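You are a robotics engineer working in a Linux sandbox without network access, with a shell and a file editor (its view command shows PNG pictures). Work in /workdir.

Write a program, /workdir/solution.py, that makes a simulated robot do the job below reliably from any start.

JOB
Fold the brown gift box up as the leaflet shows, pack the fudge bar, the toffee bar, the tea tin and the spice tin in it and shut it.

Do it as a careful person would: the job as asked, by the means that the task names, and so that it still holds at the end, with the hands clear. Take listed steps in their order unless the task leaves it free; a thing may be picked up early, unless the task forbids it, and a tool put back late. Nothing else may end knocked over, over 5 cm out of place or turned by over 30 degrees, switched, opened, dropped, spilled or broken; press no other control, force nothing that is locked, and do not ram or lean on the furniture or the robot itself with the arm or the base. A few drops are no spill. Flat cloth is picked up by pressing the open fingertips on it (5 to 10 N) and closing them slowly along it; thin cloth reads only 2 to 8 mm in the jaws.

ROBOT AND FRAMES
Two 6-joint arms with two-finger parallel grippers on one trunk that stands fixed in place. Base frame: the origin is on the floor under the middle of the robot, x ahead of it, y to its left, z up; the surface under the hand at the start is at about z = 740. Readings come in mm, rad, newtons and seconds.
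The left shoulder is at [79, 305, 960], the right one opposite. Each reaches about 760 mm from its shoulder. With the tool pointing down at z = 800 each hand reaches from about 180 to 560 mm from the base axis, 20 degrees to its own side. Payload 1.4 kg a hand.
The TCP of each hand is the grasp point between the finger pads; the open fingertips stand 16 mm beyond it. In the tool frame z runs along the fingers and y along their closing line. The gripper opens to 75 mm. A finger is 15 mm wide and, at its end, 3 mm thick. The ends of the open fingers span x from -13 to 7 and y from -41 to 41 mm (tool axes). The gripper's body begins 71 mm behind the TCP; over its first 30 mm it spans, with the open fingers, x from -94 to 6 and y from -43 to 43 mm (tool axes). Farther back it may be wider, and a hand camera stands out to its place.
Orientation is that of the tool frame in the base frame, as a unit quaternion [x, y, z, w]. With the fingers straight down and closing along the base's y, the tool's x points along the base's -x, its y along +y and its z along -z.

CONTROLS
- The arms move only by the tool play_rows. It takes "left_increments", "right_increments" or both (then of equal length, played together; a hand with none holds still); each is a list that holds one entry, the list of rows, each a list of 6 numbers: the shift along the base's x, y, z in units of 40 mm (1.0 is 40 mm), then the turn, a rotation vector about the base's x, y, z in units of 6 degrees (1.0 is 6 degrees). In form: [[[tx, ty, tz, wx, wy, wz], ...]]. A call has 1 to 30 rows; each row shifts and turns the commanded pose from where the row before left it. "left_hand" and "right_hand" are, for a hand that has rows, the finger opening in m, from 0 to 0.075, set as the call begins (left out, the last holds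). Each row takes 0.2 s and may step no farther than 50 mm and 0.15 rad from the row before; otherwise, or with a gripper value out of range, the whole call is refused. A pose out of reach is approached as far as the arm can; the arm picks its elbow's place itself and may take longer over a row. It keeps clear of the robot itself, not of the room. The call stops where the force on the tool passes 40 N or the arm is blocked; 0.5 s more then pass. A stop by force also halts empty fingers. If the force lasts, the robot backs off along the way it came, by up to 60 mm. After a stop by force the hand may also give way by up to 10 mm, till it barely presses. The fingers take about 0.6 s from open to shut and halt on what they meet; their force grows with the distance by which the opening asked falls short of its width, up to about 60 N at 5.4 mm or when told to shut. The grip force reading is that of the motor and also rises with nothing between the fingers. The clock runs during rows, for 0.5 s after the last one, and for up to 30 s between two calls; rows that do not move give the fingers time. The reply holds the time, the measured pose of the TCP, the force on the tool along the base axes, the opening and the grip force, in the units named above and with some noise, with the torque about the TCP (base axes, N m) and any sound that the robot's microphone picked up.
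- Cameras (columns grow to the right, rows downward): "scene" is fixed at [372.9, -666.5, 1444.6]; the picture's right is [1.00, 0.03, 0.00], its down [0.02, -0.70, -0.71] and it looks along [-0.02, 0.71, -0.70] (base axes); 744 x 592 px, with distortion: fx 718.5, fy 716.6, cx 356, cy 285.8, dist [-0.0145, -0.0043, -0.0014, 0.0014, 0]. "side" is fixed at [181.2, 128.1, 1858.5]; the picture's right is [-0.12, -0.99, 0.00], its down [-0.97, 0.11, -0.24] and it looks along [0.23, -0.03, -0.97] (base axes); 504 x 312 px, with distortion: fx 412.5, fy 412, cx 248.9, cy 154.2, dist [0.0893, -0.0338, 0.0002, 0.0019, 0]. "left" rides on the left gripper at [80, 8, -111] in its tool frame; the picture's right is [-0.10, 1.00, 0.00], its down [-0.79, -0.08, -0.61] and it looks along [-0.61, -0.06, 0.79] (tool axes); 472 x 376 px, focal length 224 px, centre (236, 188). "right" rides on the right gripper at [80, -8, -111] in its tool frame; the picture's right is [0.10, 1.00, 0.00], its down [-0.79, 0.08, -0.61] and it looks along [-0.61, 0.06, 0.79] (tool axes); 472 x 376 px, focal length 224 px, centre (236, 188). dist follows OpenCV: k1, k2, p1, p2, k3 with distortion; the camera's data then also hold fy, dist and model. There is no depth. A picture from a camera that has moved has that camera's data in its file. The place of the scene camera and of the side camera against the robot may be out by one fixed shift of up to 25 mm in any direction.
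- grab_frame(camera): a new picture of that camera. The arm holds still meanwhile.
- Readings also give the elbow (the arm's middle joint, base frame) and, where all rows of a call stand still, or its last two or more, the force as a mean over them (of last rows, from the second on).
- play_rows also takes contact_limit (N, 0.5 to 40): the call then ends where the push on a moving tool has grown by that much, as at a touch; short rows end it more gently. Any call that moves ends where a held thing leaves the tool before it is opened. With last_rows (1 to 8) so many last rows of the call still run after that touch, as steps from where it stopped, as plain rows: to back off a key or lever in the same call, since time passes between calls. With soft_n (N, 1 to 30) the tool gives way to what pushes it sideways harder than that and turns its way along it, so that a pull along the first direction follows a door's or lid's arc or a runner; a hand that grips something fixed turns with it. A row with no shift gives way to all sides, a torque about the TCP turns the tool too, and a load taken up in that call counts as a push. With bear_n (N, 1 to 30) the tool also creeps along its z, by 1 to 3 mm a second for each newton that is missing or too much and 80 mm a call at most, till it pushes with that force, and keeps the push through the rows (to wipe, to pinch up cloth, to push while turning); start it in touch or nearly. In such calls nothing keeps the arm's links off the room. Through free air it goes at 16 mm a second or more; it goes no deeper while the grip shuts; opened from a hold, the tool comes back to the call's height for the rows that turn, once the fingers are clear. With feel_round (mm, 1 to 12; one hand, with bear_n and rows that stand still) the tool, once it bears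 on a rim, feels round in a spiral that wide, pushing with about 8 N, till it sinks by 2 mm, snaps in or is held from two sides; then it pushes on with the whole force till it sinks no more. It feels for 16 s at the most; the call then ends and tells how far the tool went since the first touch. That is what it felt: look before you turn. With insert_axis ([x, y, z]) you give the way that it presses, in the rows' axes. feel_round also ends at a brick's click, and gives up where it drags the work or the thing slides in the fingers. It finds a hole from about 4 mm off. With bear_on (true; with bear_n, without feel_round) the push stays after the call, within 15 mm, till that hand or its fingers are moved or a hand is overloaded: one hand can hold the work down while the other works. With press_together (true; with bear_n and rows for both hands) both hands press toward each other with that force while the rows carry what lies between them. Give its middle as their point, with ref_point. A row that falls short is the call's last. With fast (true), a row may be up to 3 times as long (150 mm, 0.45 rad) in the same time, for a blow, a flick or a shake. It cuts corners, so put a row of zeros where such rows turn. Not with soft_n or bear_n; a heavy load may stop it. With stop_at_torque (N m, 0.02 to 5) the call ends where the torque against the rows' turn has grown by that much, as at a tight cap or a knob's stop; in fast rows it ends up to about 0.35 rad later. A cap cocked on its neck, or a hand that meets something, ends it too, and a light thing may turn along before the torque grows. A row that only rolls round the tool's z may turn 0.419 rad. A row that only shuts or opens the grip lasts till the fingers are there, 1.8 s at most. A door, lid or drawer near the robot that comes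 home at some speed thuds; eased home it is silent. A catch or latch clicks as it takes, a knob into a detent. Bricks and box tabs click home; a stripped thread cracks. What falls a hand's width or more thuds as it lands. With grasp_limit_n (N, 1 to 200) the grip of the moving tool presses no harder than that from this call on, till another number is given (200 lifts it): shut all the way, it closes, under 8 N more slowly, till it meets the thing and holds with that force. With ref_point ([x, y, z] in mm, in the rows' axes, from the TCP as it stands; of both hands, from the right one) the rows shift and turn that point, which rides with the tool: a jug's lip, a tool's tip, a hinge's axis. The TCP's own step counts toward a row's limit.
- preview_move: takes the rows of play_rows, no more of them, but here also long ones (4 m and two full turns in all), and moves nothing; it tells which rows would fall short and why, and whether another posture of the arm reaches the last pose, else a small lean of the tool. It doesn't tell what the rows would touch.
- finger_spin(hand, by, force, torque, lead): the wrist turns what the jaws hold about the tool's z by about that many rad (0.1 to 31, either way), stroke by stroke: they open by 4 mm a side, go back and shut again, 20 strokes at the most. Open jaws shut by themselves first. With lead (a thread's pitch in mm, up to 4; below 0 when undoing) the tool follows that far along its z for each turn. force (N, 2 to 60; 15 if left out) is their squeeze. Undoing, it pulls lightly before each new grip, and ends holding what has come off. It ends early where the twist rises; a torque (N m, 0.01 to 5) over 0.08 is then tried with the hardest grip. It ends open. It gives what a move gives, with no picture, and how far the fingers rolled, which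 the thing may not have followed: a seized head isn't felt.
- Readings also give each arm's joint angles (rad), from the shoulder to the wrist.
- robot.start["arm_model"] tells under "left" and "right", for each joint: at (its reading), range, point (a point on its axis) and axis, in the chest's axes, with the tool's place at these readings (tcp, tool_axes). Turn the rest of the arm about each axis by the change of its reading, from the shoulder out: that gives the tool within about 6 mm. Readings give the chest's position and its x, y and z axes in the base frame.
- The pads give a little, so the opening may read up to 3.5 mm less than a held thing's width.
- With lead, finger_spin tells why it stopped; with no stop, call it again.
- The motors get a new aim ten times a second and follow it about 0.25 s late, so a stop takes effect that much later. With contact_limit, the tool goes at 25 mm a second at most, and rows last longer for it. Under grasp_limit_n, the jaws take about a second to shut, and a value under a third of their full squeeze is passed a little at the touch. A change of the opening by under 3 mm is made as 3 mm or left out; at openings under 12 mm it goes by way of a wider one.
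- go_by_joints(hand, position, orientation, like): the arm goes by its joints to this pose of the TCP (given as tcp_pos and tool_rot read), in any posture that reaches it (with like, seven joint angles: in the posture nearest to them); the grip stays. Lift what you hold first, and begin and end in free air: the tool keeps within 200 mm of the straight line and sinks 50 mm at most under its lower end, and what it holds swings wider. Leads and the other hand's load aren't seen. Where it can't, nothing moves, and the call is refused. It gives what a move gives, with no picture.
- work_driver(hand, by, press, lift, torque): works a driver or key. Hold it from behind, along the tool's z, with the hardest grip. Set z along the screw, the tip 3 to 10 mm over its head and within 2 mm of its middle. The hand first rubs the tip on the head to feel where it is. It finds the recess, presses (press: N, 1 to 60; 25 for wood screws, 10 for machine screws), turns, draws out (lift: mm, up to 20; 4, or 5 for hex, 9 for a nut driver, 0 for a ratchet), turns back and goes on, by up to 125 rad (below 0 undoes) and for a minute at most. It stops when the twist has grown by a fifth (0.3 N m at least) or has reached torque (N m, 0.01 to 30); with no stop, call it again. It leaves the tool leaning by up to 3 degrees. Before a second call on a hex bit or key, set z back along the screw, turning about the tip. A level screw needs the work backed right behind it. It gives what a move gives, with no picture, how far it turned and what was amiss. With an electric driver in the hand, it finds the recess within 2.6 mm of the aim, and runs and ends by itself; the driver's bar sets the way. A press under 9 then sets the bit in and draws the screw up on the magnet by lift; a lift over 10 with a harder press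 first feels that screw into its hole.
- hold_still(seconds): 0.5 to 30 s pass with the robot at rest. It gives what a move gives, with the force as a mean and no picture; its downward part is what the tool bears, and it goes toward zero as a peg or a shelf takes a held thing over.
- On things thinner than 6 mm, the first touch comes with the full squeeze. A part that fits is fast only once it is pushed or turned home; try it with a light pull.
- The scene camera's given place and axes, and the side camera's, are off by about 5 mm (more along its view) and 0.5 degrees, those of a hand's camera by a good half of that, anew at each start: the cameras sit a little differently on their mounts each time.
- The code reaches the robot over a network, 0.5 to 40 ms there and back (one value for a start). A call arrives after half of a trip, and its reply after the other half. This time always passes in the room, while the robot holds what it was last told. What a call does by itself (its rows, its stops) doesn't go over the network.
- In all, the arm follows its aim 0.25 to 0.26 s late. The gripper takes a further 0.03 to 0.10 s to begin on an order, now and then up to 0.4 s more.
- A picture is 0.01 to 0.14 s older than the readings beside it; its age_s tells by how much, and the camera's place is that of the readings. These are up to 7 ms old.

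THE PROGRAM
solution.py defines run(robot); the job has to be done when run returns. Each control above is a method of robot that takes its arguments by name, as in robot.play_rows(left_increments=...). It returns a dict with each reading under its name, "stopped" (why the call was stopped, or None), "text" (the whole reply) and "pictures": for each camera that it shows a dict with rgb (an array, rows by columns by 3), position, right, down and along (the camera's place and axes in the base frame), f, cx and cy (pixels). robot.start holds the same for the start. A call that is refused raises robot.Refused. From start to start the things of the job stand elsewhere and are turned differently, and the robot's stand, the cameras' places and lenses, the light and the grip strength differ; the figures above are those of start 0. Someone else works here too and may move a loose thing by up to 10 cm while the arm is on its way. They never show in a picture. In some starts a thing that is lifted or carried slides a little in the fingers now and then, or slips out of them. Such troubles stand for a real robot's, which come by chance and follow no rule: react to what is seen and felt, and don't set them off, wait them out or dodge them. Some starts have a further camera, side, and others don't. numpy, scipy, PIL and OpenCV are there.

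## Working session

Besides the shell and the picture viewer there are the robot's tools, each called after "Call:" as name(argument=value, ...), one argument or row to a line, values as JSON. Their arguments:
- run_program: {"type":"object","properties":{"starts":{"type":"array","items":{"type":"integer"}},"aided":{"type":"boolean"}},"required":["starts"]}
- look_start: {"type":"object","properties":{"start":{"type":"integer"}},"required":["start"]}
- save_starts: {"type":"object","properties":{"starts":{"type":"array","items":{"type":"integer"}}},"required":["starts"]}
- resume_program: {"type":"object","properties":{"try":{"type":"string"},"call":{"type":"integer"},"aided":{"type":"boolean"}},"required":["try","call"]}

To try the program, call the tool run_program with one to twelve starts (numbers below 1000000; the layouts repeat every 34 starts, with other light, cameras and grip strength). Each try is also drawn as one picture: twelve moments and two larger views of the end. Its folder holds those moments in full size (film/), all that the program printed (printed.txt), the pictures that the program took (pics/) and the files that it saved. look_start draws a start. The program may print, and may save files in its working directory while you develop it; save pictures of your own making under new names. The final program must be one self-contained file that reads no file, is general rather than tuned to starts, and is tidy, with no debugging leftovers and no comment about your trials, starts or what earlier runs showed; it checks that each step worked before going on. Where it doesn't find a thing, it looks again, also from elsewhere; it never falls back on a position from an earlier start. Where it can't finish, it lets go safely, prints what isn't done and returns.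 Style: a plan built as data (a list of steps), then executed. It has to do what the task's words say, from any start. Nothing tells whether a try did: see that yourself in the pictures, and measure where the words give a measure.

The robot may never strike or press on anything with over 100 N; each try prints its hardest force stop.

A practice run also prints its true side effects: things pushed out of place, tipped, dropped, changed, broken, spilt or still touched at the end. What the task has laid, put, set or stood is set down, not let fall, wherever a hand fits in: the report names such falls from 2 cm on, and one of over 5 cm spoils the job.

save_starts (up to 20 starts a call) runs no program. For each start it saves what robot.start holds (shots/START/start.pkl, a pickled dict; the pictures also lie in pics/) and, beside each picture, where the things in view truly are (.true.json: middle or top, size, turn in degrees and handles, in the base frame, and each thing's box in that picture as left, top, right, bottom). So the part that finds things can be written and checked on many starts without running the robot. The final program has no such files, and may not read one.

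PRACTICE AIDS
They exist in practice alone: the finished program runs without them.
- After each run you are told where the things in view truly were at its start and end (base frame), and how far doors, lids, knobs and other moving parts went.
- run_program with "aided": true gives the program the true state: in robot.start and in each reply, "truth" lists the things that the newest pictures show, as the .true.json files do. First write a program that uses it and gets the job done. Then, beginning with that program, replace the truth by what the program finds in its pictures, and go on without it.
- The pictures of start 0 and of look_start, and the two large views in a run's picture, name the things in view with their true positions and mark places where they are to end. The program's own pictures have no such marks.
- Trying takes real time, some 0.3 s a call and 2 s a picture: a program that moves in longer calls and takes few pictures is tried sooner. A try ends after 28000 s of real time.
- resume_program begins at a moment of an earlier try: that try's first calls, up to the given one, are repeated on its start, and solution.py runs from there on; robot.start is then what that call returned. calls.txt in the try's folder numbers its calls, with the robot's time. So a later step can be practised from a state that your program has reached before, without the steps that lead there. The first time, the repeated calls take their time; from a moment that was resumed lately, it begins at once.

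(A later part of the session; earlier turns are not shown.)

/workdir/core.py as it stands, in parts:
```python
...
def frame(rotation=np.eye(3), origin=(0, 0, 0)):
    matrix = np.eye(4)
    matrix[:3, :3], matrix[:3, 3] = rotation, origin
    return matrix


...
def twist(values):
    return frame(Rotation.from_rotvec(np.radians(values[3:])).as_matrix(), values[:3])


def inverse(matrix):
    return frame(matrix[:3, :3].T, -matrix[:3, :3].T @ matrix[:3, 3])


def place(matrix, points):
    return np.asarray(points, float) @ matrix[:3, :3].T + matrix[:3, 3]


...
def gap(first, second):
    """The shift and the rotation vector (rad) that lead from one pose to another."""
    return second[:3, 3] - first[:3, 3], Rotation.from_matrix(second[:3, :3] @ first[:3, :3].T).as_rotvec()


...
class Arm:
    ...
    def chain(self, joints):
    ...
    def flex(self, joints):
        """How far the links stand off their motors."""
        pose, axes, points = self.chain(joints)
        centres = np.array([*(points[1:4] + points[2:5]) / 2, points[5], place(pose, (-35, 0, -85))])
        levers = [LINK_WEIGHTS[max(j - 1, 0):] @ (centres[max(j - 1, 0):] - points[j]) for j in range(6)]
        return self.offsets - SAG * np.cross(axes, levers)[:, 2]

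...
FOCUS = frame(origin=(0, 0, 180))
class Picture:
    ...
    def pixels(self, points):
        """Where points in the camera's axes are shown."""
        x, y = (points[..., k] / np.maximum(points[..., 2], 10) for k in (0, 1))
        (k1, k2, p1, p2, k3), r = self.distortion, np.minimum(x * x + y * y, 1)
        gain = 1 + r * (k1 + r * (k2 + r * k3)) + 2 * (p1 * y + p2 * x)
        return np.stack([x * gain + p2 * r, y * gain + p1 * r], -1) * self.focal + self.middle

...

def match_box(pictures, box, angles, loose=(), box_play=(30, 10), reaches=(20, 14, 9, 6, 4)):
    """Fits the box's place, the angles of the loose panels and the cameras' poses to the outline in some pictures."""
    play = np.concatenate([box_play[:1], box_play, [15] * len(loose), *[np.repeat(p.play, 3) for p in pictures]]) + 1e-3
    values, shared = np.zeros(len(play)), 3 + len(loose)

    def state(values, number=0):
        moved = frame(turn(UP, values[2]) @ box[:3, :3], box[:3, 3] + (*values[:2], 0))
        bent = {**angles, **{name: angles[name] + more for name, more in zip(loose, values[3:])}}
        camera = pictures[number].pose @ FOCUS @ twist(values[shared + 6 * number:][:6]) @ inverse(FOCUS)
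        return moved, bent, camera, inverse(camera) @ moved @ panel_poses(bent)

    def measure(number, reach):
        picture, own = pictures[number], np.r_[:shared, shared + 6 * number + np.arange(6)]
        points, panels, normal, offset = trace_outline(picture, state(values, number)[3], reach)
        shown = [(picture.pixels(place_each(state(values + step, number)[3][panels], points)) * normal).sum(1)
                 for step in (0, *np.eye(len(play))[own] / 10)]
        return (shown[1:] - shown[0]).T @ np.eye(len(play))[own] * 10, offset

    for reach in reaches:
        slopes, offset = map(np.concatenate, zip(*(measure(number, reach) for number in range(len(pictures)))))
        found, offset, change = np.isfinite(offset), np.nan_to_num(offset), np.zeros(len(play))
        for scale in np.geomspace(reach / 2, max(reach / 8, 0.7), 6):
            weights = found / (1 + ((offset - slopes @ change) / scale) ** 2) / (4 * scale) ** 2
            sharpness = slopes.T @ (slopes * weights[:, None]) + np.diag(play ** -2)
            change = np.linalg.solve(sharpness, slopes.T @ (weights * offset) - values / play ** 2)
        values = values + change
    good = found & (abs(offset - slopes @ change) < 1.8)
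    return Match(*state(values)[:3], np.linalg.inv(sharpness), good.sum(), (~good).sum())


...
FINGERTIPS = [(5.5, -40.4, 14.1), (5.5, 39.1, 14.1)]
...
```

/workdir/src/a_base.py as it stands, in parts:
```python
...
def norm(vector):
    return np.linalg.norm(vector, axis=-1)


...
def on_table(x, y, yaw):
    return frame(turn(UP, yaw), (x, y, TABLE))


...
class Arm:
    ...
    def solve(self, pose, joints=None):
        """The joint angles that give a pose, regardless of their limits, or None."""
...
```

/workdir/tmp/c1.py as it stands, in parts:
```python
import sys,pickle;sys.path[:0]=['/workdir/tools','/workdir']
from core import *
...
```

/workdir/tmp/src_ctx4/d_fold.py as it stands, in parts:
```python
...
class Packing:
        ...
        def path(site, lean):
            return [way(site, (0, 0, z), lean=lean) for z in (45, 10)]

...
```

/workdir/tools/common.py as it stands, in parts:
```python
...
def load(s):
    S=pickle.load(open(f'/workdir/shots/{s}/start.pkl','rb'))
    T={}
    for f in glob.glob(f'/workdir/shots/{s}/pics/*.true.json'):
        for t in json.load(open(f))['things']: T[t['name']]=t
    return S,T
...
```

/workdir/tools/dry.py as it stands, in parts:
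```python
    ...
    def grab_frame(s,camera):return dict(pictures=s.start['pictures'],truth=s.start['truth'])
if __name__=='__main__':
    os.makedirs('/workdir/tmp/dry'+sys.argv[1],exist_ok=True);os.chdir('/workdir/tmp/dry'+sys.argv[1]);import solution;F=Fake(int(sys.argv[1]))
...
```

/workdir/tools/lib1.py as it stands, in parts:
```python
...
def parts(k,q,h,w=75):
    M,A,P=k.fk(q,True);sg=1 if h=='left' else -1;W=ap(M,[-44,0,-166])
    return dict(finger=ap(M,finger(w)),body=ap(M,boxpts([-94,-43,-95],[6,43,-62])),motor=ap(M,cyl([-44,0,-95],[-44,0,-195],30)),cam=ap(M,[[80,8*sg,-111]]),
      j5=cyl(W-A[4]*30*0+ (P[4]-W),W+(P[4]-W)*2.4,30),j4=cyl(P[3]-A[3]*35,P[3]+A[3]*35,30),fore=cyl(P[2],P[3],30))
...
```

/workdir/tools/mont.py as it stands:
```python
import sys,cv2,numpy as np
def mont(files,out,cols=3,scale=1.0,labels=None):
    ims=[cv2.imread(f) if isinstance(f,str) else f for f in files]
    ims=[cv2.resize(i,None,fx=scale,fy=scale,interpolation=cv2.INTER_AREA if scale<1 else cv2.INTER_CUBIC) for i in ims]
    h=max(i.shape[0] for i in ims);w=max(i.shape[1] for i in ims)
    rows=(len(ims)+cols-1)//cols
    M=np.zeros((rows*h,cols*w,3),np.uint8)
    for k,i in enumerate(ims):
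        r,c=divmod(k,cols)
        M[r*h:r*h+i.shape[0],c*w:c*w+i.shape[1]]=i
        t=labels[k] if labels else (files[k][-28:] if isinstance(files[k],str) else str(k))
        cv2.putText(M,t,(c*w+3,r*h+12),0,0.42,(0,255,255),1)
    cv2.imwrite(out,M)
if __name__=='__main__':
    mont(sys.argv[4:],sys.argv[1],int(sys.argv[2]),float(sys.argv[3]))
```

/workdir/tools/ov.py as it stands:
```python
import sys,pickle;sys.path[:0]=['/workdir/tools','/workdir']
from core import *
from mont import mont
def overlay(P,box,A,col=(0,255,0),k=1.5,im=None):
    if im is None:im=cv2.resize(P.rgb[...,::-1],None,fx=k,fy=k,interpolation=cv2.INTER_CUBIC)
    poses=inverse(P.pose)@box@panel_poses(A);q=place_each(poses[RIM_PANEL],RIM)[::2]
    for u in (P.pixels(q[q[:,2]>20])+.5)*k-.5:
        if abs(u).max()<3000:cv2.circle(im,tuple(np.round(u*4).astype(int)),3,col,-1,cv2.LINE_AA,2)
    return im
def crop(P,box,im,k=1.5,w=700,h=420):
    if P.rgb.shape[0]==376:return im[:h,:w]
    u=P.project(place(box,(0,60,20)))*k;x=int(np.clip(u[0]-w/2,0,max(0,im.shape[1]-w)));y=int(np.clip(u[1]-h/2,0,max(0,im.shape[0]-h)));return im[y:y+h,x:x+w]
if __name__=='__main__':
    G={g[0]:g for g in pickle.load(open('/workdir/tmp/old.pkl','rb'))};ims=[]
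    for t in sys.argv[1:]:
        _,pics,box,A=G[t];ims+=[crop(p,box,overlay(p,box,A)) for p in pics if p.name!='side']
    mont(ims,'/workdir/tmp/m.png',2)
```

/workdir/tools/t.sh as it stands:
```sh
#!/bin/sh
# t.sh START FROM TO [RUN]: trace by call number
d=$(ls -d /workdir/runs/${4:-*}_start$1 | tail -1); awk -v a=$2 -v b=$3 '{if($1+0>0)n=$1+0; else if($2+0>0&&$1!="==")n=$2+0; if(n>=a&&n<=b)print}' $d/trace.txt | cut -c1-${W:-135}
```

```bash
cd /workdir && export OMP_NUM_THREADS=1 && cat > tmp/c2.py <<'E'
import sys,pickle;sys.path[:0]=['/workdir/tools','/workdir']
from core import *
from common import load
D={**pickle.load(open('tmp/c1_a.pkl','rb')),**pickle.load(open('tmp/c1_b.pkl','rb'))}
P0=Picture(load(0)[0]['pictures']['left'])
play=np.diag(np.repeat([0.5,0.15],3)**2)
for (s,h),d in D.items():
    a=d['arm'];d['T']=[(inverse(m.camera@FOCUS),q,a.flex(q)-a.offsets,o,np.linalg.inv(np.linalg.cholesky(m.spread[3:,3:]/4+play))) for m,q,o in zip(d['m'],d['q'],d['on'])]
N=dict(off=6,mount=6,shift=3,tool=3,sag=5,tilt=2)
def fit(d,pri,mean={}):
    names=list(pri);sig=np.concatenate([np.broadcast_to(pri[n],N[n]) for n in names]).astype(float);cut=np.cumsum([N[n] for n in names])[:-1];a=d['arm']
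    def un(v):
        p={n:np.zeros(k)+mean.get(n,0) for n,k in N.items()}
        for n,x in zip(names,np.split(v*sig,cut)):p[n]=p[n]+x
        return p
    def err(v,raw=False):
        p=un(v);parts=[v,3*np.ravel(P0.pixels(place(inverse(d['on'][0]@twist(p['mount'])),FINGERTIPS))-d['tips'])];R=[]
        B=frame(origin=a.base)@twist([*p['shift'],*p['tilt'],0])@frame(origin=-a.base)
        for tc,q,sag,o,W in d['T']:
            c=B@a.chain(q+np.radians(p['off'])+sag*(1+np.r_[0,p['sag']]))[0]@frame(origin=p['tool'])@o@twist(p['mount'])
            x,w=gap(np.eye(4),tc@c@FOCUS);e=np.r_[x,np.degrees(w)];parts.append(W@e);R.append(e)
        return np.array(R) if raw else np.concatenate(parts)
    f=least_squares(err,np.zeros(len(sig)),loss='soft_l1',f_scale=2,ftol=1e-4);return un(f.x),f.cost,err(f.x,True)
M=[2.5]*3+[.25]*3
if __name__=='__main__':
  for name,pri in dict(A=dict(off=3,mount=M,shift=10),B=dict(off=3,mount=M,tool=10),AB=dict(off=3,mount=M,shift=10,tool=10),C=dict(off=3,mount=M,shift=10,sag=1),D=dict(off=3,mount=M,shift=10,tilt=1)).items():
    F=[fit(d,pri) for d in D.values()];print(name,round(sum(f[1] for f in F)),(1.48*np.median(abs(np.vstack([f[2] for f in F])),0)).round(2))
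    for n in pri:
        if name!='B' and (name=='A' or n not in('mount',)):X=np.array([f[0][n] for f in F]);print('   ',n,X.mean(0).round(2),X.std(0).round(2))
E
time python tmp/c2.py
```

```text
A 754 [1.03 0.7  0.85 0.25 0.25 0.17]
    off [-0.12 -0.57  0.03  0.9   0.63 -0.27] [0.51 0.58 0.79 2.47 1.23 2.17]
    mount [ 0.2   0.52  0.12 -0.1   0.13 -0.06] [1.5  1.74 3.15 0.12 0.24 0.13]
    shift [ 6.68  0.2  -0.37] [8.19 3.53 4.01]
B 1826 [2.02 1.59 1.3  0.4  0.35 0.3 ]
AB 607 [0.91 0.63 0.83 0.24 0.25 0.17]
    off [-0.21 -0.76  0.24  0.82  0.6  -0.42] [0.46 0.56 0.58 2.34 1.21 2.13]
    shift [ 6.2   0.68 -0.01] [8.05 3.56 3.91]
    tool [-0.75  0.6   1.95] [0.56 0.81 2.65]
C 690 [1.01 0.64 0.81 0.21 0.25 0.16]
    off [-0.14 -0.52  0.49  0.96  0.63 -0.28] [0.47 0.53 0.61 2.49 1.22 2.19]
    shift [ 6.83 -0.29 -0.3 ] [8.37 3.32 3.57]
    sag [-0.11 -0.74 -0.43 -0.42  0.03] [0.45 0.53 0.65 0.52 0.1 ]
D 602 [0.96 0.62 0.84 0.21 0.21 0.15]
    off [ 0.08 -0.07 -0.14  0.98  0.36 -0.  ] [0.53 0.9  0.85 2.43 1.24 2.23]
    shift [ 9.15 -0.51 -0.84] [9.02 2.99 3.89]
    tilt [-0.21 -0.65] [0.37 0.49]
real	0m28.048s
user	0m28.001s
sys	0m0.040s
```

```bash
cd /workdir && export OMP_NUM_THREADS=1 && cat > tmp/c3.py <<'E'
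from c2 import *
F={k:fit(d,dict(off=[1,1,1,3,3,3],mount=M,shift=12,tilt=1))[0] for k,d in D.items()}
def tcp_err(k,pose):
    a=D[k]['arm'];p=F[k];q=a.solve(pose);B=frame(origin=a.base)@twist([*p['shift'],*p['tilt'],0])@frame(origin=-a.base)
    return np.r_[gap(pose,B@a.chain(q+np.radians(p['off'])+a.flex(q)-a.offsets)[0])[0]]*(1,a.side,1)
for z in (10,100,200):
  for x,y in ((280,300),(400,300),(500,300),(280,150),(400,150),(300,0),(400,0),(350,480)):
    E=np.array([tcp_err(k,way(on_table(x,y*D[k]['arm'].side,90),(0,0,z)).pose) for k in D]);print(x,y,z,E.mean(0).round(1),E.std(0).round(1))
X=np.array([np.r_[F[k]['off'],F[k]['shift'],F[k]['tilt']] for k in D]);print(np.corrcoef(X.T)[6:].round(1))
for h in (0,1):print(X[h::2].mean(0).round(2))
print([np.corrcoef(X[0::2,i],X[1::2,i])[0,1].round(1) for i in range(11)])
E
cd tmp && ln -sfn /workdir/tmp tmp && python c3.py | sed 's/np.float64//g'
```

```text
280 300 10 [ 2.7 -0.   1.3] [2.  1.9 1.4]
400 300 10 [ 1.6 -0.2  0.7] [1.7 1.4 1.2]
500 300 10 [ 0.9 -0.3 -0.5] [1.4 1.5 1.4]
280 150 10 [3.5 3.1 0.1] [2.  5.1 1.4]
400 150 10 [ 2.1  2.5 -0.5] [1.2 4.1 1. ]
300 0 10 [ 4.1  5.2 -2.5] [2.8 7.3 1.5]
400 0 10 [ 2.9  4.6 -3.1] [2.  6.5 1.3]
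350 480 10 [ 2.2 -3.7  0.8] [2.5 4.  2.1]
280 300 100 [ 1.6 -0.3  1. ] [1.6 2.1 1.4]
400 300 100 [ 1.2 -0.4  0.5] [1.4 1.7 1.1]
500 300 100 [ 1.1 -0.6 -0.6] [1.3 1.8 1.4]
280 150 100 [ 2.7  2.8 -0.3] [1.6 5.2 1.4]
400 150 100 [ 1.8  2.  -0.7] [1.  4.2 1. ]
300 0 100 [ 3.6  4.4 -2.7] [2.7 7.3 1.5]
400 0 100 [ 2.8  3.6 -3.2] [2.  6.6 1.3]
350 480 100 [ 1.7 -3.7  0.5] [2.1 4.1 1.8]
280 300 200 [ 1.1 -0.6  0.7] [1.6 2.5 1.6]
400 300 200 [ 1.2 -0.7  0.4] [1.6 2.1 1.1]Traceback (most recent call last):
  File "/workdir/tmp/c3.py", line 8, in <module>
    E=np.array([tcp_err(k,way(on_table(x,y*D[k]['arm'].side,90),(0,0,z)).pose) for k in D]);print(x,y,z,E.mean(0).round(1),E.std(0).round(1))
                ~~~~~~~^^^^^^^^^^^^^^^^^^^^^^^^^^^^^^^^^^^^^^^^^^^^^^^^^^^^^^^
  File "/workdir/tmp/c3.py", line 5, in tcp_err
    return np.r_[gap(pose,B@a.chain(q+np.radians(p['off'])+a.flex(q)-a.offsets)[0])[0]]*(1,a.side,1)
                                    ~^~~~~~~~~~~~~~~~~~~~~
TypeError: unsupported operand type(s) for +: 'NoneType' and 'float'
```

```bash
cd /workdir/tmp && export OMP_NUM_THREADS=1 && cat > c4.py <<'E'
from c2 import *
N.update(lash=6,glash=3)
for (s,h),d in D.items():
    L=pickle.load(open(f'/workdir/runs/048_start{s}/log.pkl','rb'));d['touch']=[t for t in L['touch'] if t[0]==h]
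    E=[e for e in L['errs'] if e[0]==h];d['sense']=[min(E,key=lambda e:norm(e[2]-q))[3] for q in d['q']]
    a=d['arm'];d['ref']=way(on_table(410,280*a.side,90),(0,0,60)).pose;d['qr']=a.solve(d['ref']);d['sr']=a.flex(d['qr'])-a.offsets
def fit(d,pri,mean={}):
    names=list(pri);sig=np.concatenate([np.broadcast_to(pri[n],N[n]) for n in names]).astype(float);cut=np.cumsum([N[n] for n in names])[:-1];a=d['arm']
    def un(v):
        p={n:np.zeros(k)+mean.get(n,0) for n,k in N.items()}
        for n,x in zip(names,np.split(v*sig,cut)):p[n]=p[n]+x
        p['B']=frame(origin=a.base)@twist([*p['shift'],*p['tilt'],0])@frame(origin=-a.base);return p
    tp=lambda p,q,sag,se=0:p['B']@a.chain(q+np.radians(p['off']+p['lash']*se+np.r_[0,0,0,p['glash']]*np.tanh(sag/.001))+sag*(1+np.r_[0,p['sag']]))[0]
    def err(v,raw=False):
        p=un(v);parts=[v,3*np.ravel(P0.pixels(place(inverse(d['on'][0]@twist(p['mount'])),FINGERTIPS+p['tool']))-d['tips']),(gap(d['ref'],tp(p,d['qr'],d['sr']))[0]-(1.4,0,.5))/1.5];R=[]
        for (tc,q,sag,o,W),se in zip(d['T'],d['sense']):
            x,w=gap(np.eye(4),tc@tp(p,q,sag,se)@o@twist(p['mount'])@FOCUS);e=np.r_[x,np.degrees(w)];parts.append(W@e);R.append(e)
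        return np.array(R) if raw else np.concatenate(parts)
    f=least_squares(err,np.zeros(len(sig)),loss='soft_l1',f_scale=2,ftol=1e-4);p=un(f.x)
    return p,f.cost,err(f.x,True),[(t[3],place(tp(p,t[1]-SAG*t[2],a.flex(t[1])-a.offsets),TIP)[2]-TABLE) for t in d['touch']]
base=dict(off=[.6,.9,.8,2.5,1.5,2.5],mount=M,shift=15,tilt=.6)
for name,more in dict(D={},sag=dict(sag=.7),lash=dict(lash=.2),glash=dict(glash=.2,sag=.7),tool=dict(tool=2)).items():
    F=[fit(d,{**base,**more},dict(tilt=(-.2,-.6))) for d in D.values()];T=np.array(sum([f[3] for f in F],[]))
    print(name,round(sum(f[1] for f in F)),(1.48*np.median(abs(np.vstack([f[2] for f in F])),0)).round(2),'touch',T[::2,1].mean().round(1),T[::2,1].std().round(2),T[1::2,1].mean().round(1))
    for n in more or ('off','tilt'):X=np.array([f[0][n] for f in F]);print('   ',n,X[::2].mean(0).round(2),X[1::2].mean(0).round(2),X.std(0).round(2))
    if name=='D':print([(k,np.round([t[1] for t in f[3][::2]]).tolist(),round(f[0]['off'][3])) for k,f in zip(D,F) if f[3] and abs(f[3][0][1]-3.3)>1.5])
E
time python c4.py
```

```text
D 643 [0.99 0.63 0.8  0.19 0.2  0.15] touch 3.1 0.99 3.8
    off [-0.14  0.12 -0.25  1.61  0.06 -0.22] [ 0.28 -0.2  -0.06  0.39  0.66  0.21] [0.44 0.58 0.69 2.42 1.24 2.26]
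    tilt [-0.01 -0.66] [-0.32 -0.7 ] [0.3  0.32]
[((13, 'left'), [1.0, 4.0], 1), ((26, 'right'), [5.0, 6.0], -4), ((29, 'left'), [5.0, 5.0], -5)]
sag 605 [0.92 0.6  0.75 0.18 0.22 0.15] touch 3.1 0.99 3.7
    sag [ 0.07 -0.44 -0.3   0.1   0.02] [-0.22 -0.43 -0.16 -0.03  0.04] [0.33 0.3  0.34 0.25 0.04]
lash 495 [0.73 0.52 0.75 0.19 0.2  0.12] touch 3.1 0.94 3.8
    lash [-0.11 -0.03  0.01  0.07 -0.01 -0.01] [-0.11 -0.03  0.01  0.02 -0.03 -0.03] [0.04 0.04 0.03 0.11 0.07 0.05]
glash 585 [0.93 0.59 0.74 0.17 0.23 0.14] touch 3.1 0.95 3.8
    glash [0.08 0.09 0.04] [0.03 0.05 0.05] [0.07 0.08 0.05]
    sag [ 0.13 -0.49 -0.35 -0.15  0.03] [-0.19 -0.44 -0.19 -0.15  0.04] [0.32 0.28 0.32 0.14 0.03]
tool 569 [0.92 0.62 0.82 0.18 0.23 0.16] touch 3.3 1.04 3.9
    tool [-0.73  0.46  1.23] [-0.88  0.5   0.66] [0.42 0.31 1.16]
real	0m37.426s
user	0m37.316s
sys	0m0.100s
```

```bash
cd /workdir && cat > tools/lv.py <<'E'
"""lv.py RUN_startS call call ... : logged pictures with the true (green) outline"""
import sys,os,pickle;sys.path[:0]=['/workdir/tools','/workdir']
from ov import *
L=pickle.load(open(f'/workdir/runs/{sys.argv[1]}/log.pkl','rb'))['log'];ims=[];k=float(os.environ.get('K',1))
for n in map(int,sys.argv[2:]):
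    i=min(range(len(L)),key=lambda i:abs(L[i]['n']-n));e=L[i];t=e if 'tbox' in e else L[min(i+1,len(L)-1)];p=Picture(e['data']);p.pose=e['pose']
    im=overlay(p,t['tbox'],t['tangles'],k=k) if 'tbox' in t and os.environ.get('O') else cv2.resize(p.rgb[...,::-1],None,fx=k,fy=k,interpolation=cv2.INTER_CUBIC)
    ims.append(crop(p,e['box'],im,k,int(472*k),int(int(os.environ.get('H',280))*k)))
mont(ims,'/workdir/tmp/m.png',int(os.environ.get('C',2)),labels=sys.argv[2:])
E
C=4 python tools/lv.py 047_start13 259 260 294 295 299 300 320 321
```

```text
(no output)
```

View /workdir/tmp/m.png

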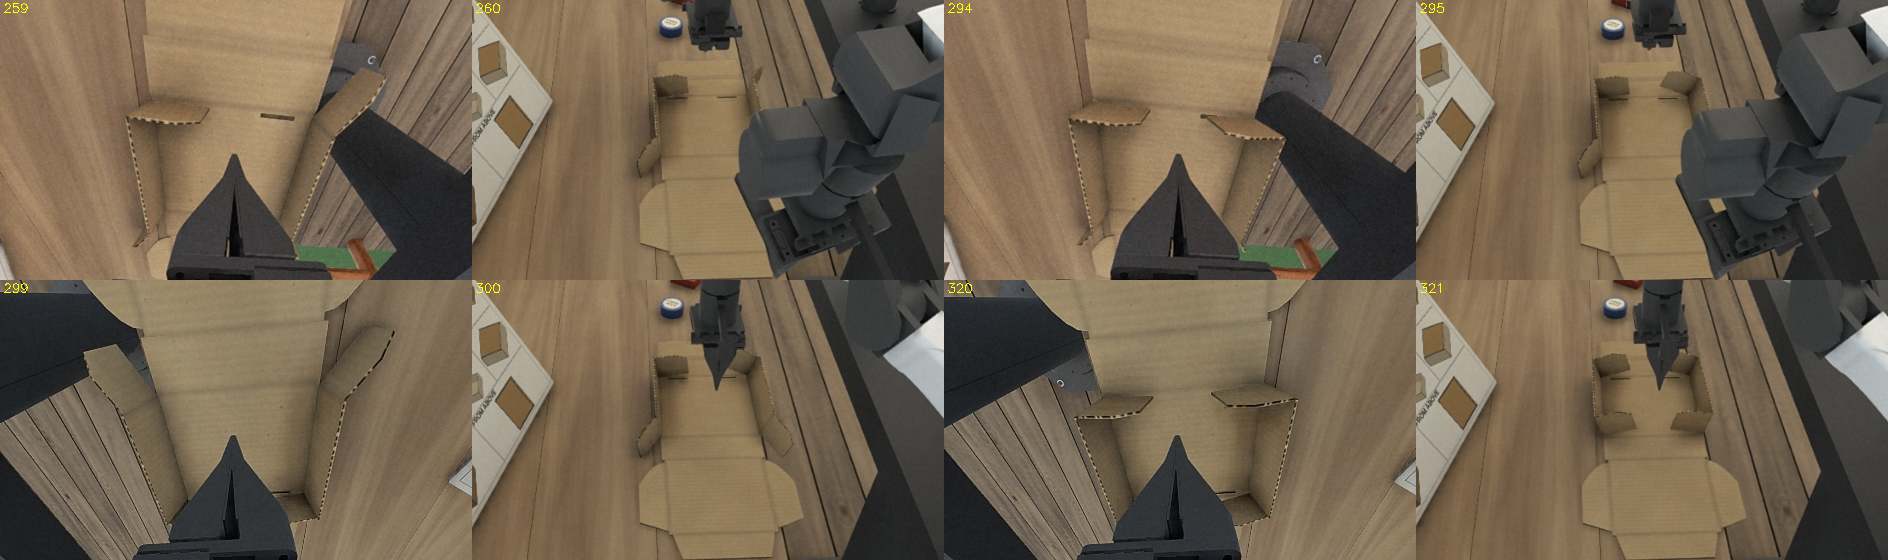

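```bash
cd /workdir && K=2 H=230 C=2 python tools/lv.py 047_start13 294 320 299 337 && cp tmp/m.png tmp/m1.png && K=2 H=230 C=2 python tools/lv.py 047_start6 243 248 && python -c "
import cv2,numpy as np;cv2.imwrite('tmp/m.png',np.vstack([cv2.imread('tmp/m1.png'),cv2.imread('tmp/m.png')]))"
```

```text
(no output)
```

View /workdir/tmp/m.png

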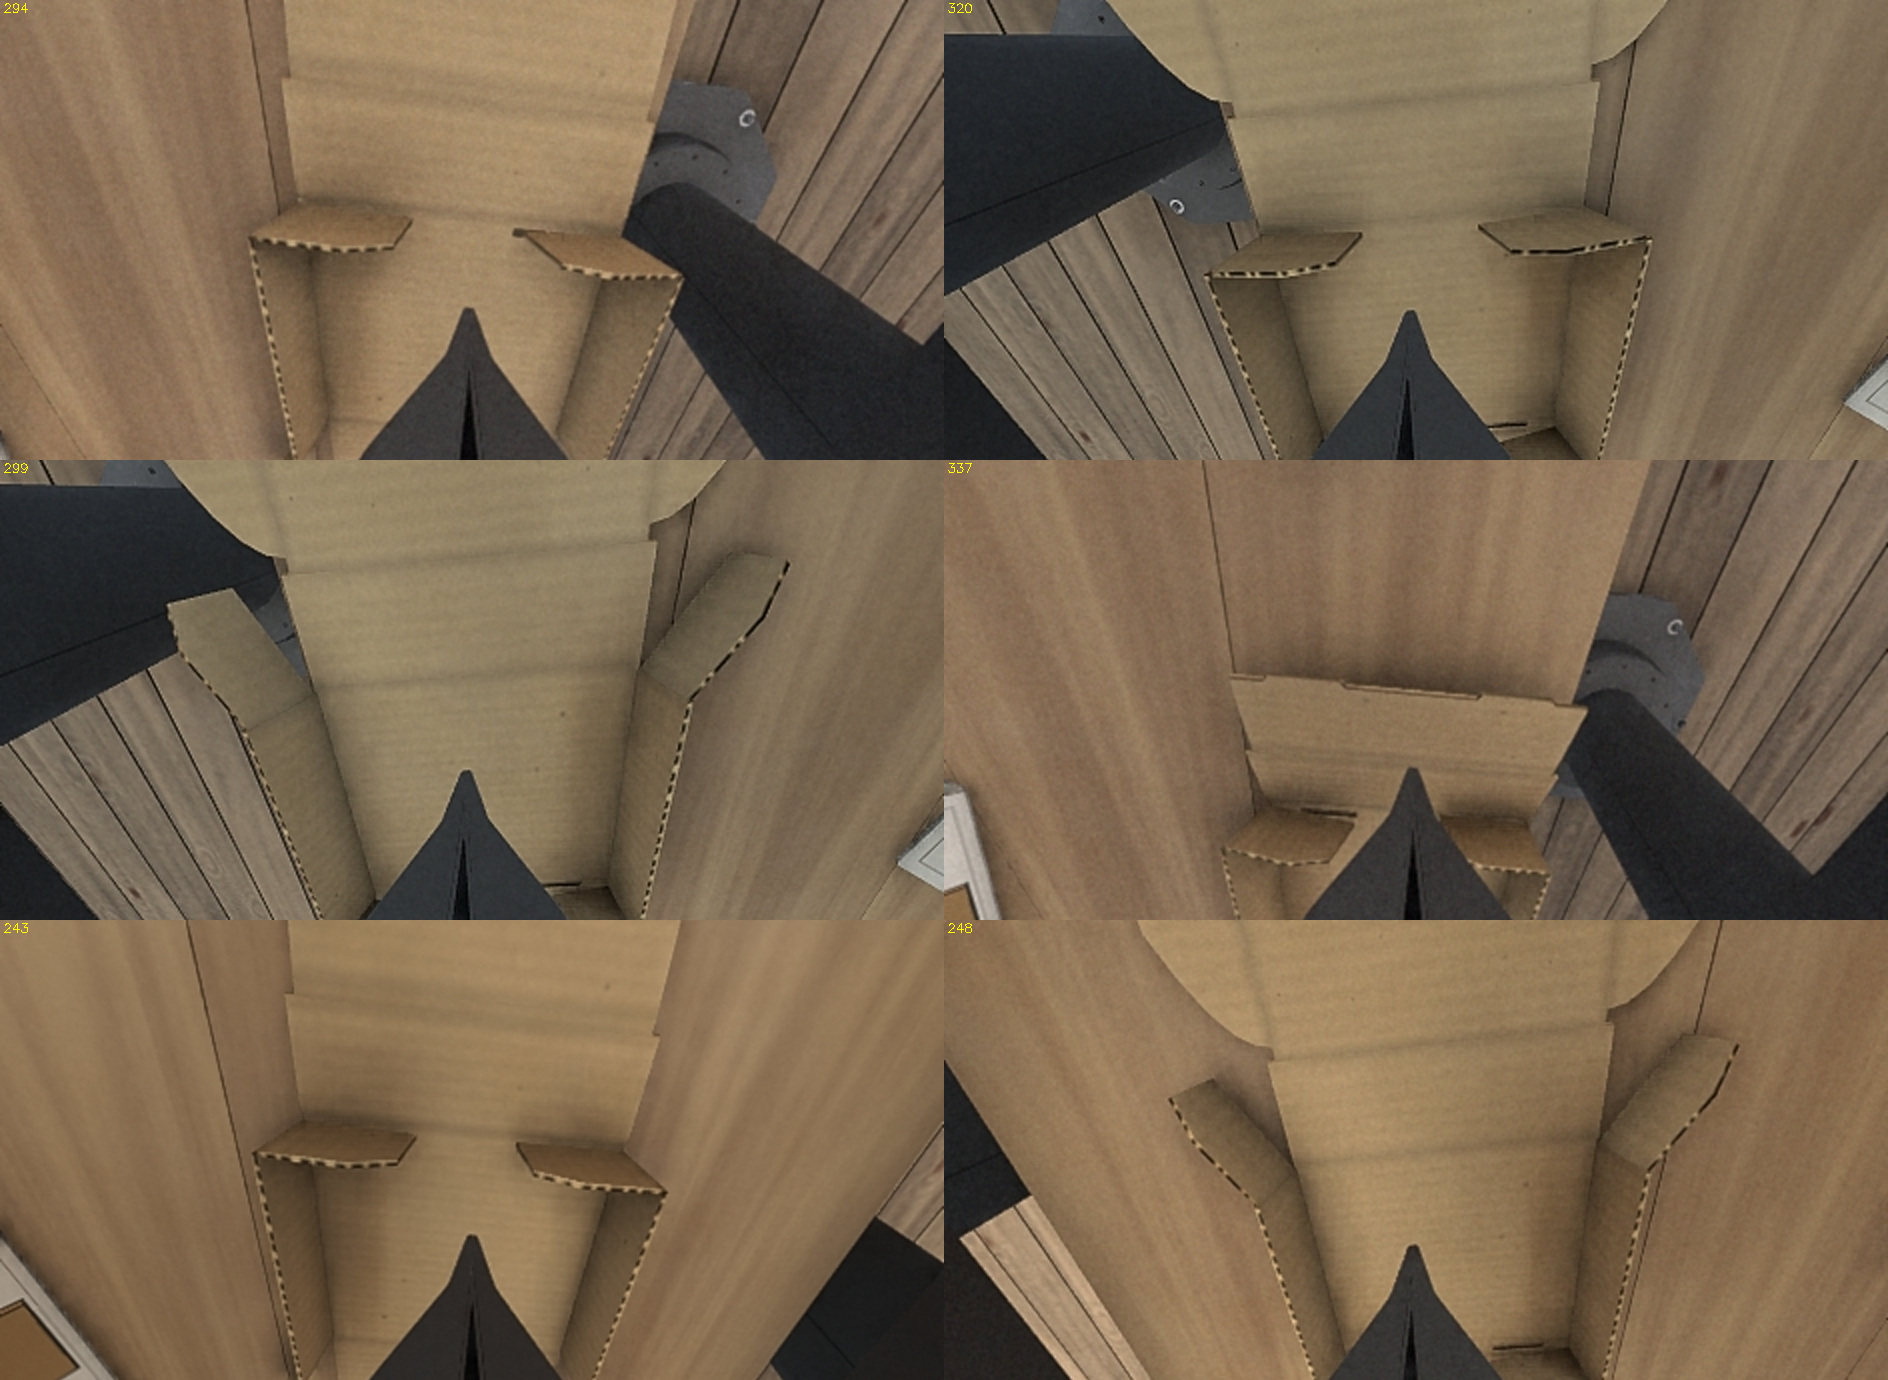

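```bash
cd /workdir && sh tools/t.sh 13 300 358 047 | cut -c1-110; ls runs/043_start13 runs/044_start13 | head -20; head -22 runs/044_start13/trace.txt | cut -c1-150
```

```text
   look 300 inspect:693<fold_ear err 5,-1,1 fbe -36/-37 nbe -44/-32 VISION
301 pin:889 l e0,0,-1 F3,-2,0 w0 
302 pin:891 r e-1,1,1 F-1,0,2 w0 
303 pin:892 r e0,0,-1 F2,-1,17 w0 
304 approach:772<sweep_ea l e1,-1,1 F-4,0,0 w0 
   look 306 approach:773<sweep_ea err 3,0,1
307 sweep_ea:934 l e-1,-2,1 F-1,0,0 w0 
308 sweep_ea:935 l e7,3,3 F2,-2,1 w0 fs:74 fbe:172
309 sweep_ea:936 l e-2,2,-5 F1,-1,-2 w0 fbe:89
310 approach:772<sweep_ea l e-1,-2,-3 F1,0,2 w0 
   look 312 approach:773<sweep_ea err 0,2,0
313 sweep_ea:934 l e0,-3,-1 F-1,4,4 w0 
314 sweep_ea:935 l e-5,0,-3 F3,-1,-3 w0 ns:77 nbe:171
315 sweep_ea:936 l e-1,0,-2 F2,-3,-2 w0 nbe:89
316 park:766<inspect r e0,4,3 F3,-1,-3 w0 
317 park:766<inspect r e-3,1,3 F-2,1,-3 w0 
318 park:766<inspect r e-2,0,1 F1,0,0 w75 
319 inspect:692<square_u l e-1,1,2 F-5,6,-1 w0 
   look 321 inspect:693<square_u err 11,-2,3 fbe 88/88 nbe 1/88 VISION
== 7 fold back ears in 296-321 t451 ns:77 nbe:88 fs:74 fbe:88
323 park:766<start_fr l e-1,1,1 F4,1,1 w75 
324 approach:772<pinch r e1,2,1 F2,0,2 w75 
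   look 326 approach:773<pinch err 13,2,3 VISION
327 pinch:804 r e-1,1,0 F0,0,2 w75 
328 pinch:805 r e-1,1,0 F0,0,4 w75 
329 pinch:806 r e1,-1,0 F-2,-1,1 w2 ns:90
330 pinch:807 r e1,-1,0 F-2,0,3 w2 
331 start_fr:962 r e1,-2,-2 F-1,1,3 w2 B:(386,-147,1,60) FW:59
332 start_fr:963 r e0,-1,1 F-2,-3,3 w2 B:(387,-108,1,0) FW:26
333 start_fr:964 r e-1,-1,0 F-1,-1,2 w40 ns:85
334 inspect:692<start_fr r e-1,-1,0 F-1,-1,1 w40 
335 inspect:692<start_fr r e1,-2,1 F0,0,-3 w40 
336 inspect:692<start_fr r e1,1,1 F-6,0,1 w0 
   look 338 inspect:693<start_fr err 0,2,-1 FW 24/26
== 8 start front wall 322-338 t475 FW:26 ns:85
340 pin:889 r e-1,0,-1 F2,1,2 w0 
341 pin:891 l e-1,-2,-2 F-1,2,2 w0 
342 pin:892 l e2,-7,8 F0,1,20 w0 
343 roll_fro:980 r e-1,0,-1 F3,-2,-1 w0 
344 roll_fro:981 r e1,-1,0 F0,1,2 w0 
345 roll_fro:982 r e0,-5,-1 F-1,-2,2 w0 FW:64 wt:4 iw:4
346 roll_fro:983 r e0,-6,-3 F0,-2,0 w50 FW:81 nfe:88
347 roll_fro:984 r e-3,1,-2 F-2,-2,-3 w50 FW:88
348 roll_fro:985 r e-2,-8,2 F-2,2,3 w51 wt:63 iw:96 ns:88 fs:88
349 seat_tab:990 r e2,3,4 F2,1,1 w51 FW:77 wt:32 iw:84
350 seat_tab:991 r e1,6,-4 F6,4,0 w46 wt:5 iw:111
351 seat_tab:992 r e2,4,-2 F-4,4,0 w47 wt:15 iw:105
352 seat_tab:993 r e-3,4,-12 F-1,6,16 w45 wt:23
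353 seat_tab:994 r e-6,6,-3 F0,1,-2 w42 wt:4 iw:119
354 seat_tab:995 r e-3,2,-31 F-3,-1,-15 w42 B:(391,-122,0,13) FW:72 wt:-2 BW:13
355 park:766<inspect l e5,-23,31 F1,0,3 w0 B:(393,-129,0,16)
356 park:766<inspect l e-3,-1,-2 F0,1,-3 w0 BW:6
357 park:766<inspect l e-3,1,2 F0,-1,0 w75 B:(392,-126,0,14)
358 inspect:692<lock_fro r e-2,1,-2 F1,0,-1 w42 B:(344,-198,90,45) FW:38 BW:-2 nfe:84
runs/043_start13:
calls.txt
film
film.png
log.pkl
printed.txt
solution.py
trace.txt

runs/044_start13:
calls.txt
ck_e.pkl
ck_f.pkl
ck_g.pkl
ck_h.pkl
ck_i.pkl
ck_j.pkl
film
film.png
log.pkl
191 t248 lock_fron:470 r e0,10,1 F-4,-1,3 w50 B:(381,-98,741,0,0) fw:86 iw:45 lbe:88 lfe:89 ls:90 rbe:84 rfe:89 rs:90 wt:86
192 t251 lock_fron:471 r e-1,-1,-5 F6,2,-1 w8 fw:90 iw:112 wt:68
193 t252 lock_fron:472 r e0,-1,-2 F-3,1,0 w10 iw:108 wt:72
194 t254 lock_fron:473 r e1,0,-12 F2,3,16 w10 iw:101 wt:80 heard: click, click
195 t255 lock_fron:474 r e-2,1,-3 F4,2,-2 w24 iw:99
196 t256 lock_fron:475 r e-2,0,-2 F0,0,-2 w24 
197 t258 lock_fron:476 r e-2,1,1 F0,1,-1 w4 
198 t260 lock_fron:477 r e-2,1,0 F-2,1,23 w4 
199 t262 lock_fron:478 r e0,1,-1 F4,2,-2 w4 
200 t264 let_up:412 l e-5,0,-3 F1,0,-3 w0 
201 t266 travel:287<park r e-1,2,0 F2,0,2 w75 
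== checkpoint e call 201
202 t267 travel:286<take_pane l e-3,-1,-3 F-1,3,-1 w0 
203 t271 travel:287<take_pane l e0,0,-2 F1,0,2 w75 
   look 
207 t272 take_pane:356<fold_pane l e-2,2,-1 F0,1,2 w75 
208 t273 pry:323<take_pane l e-2,2,1 F0,-1,3 w75 
209 t274 pry:326<take_pane l e0,1,0 F-1,-1,24 w75 
210 t276 pry:327<take_pane l e0,4,1 F-7,0,22 w66 
211 t277 pry:331<take_pane l e-4,5,1 F-9,-1,22 w65 llw:16
212 t279 pry:331<take_pane l e-5,7,2 F-6,1,20 w64 llw:29
213 t280 pry:332<take_pane l e-2,4,2 F2,-1,19 w69 llw:9
```

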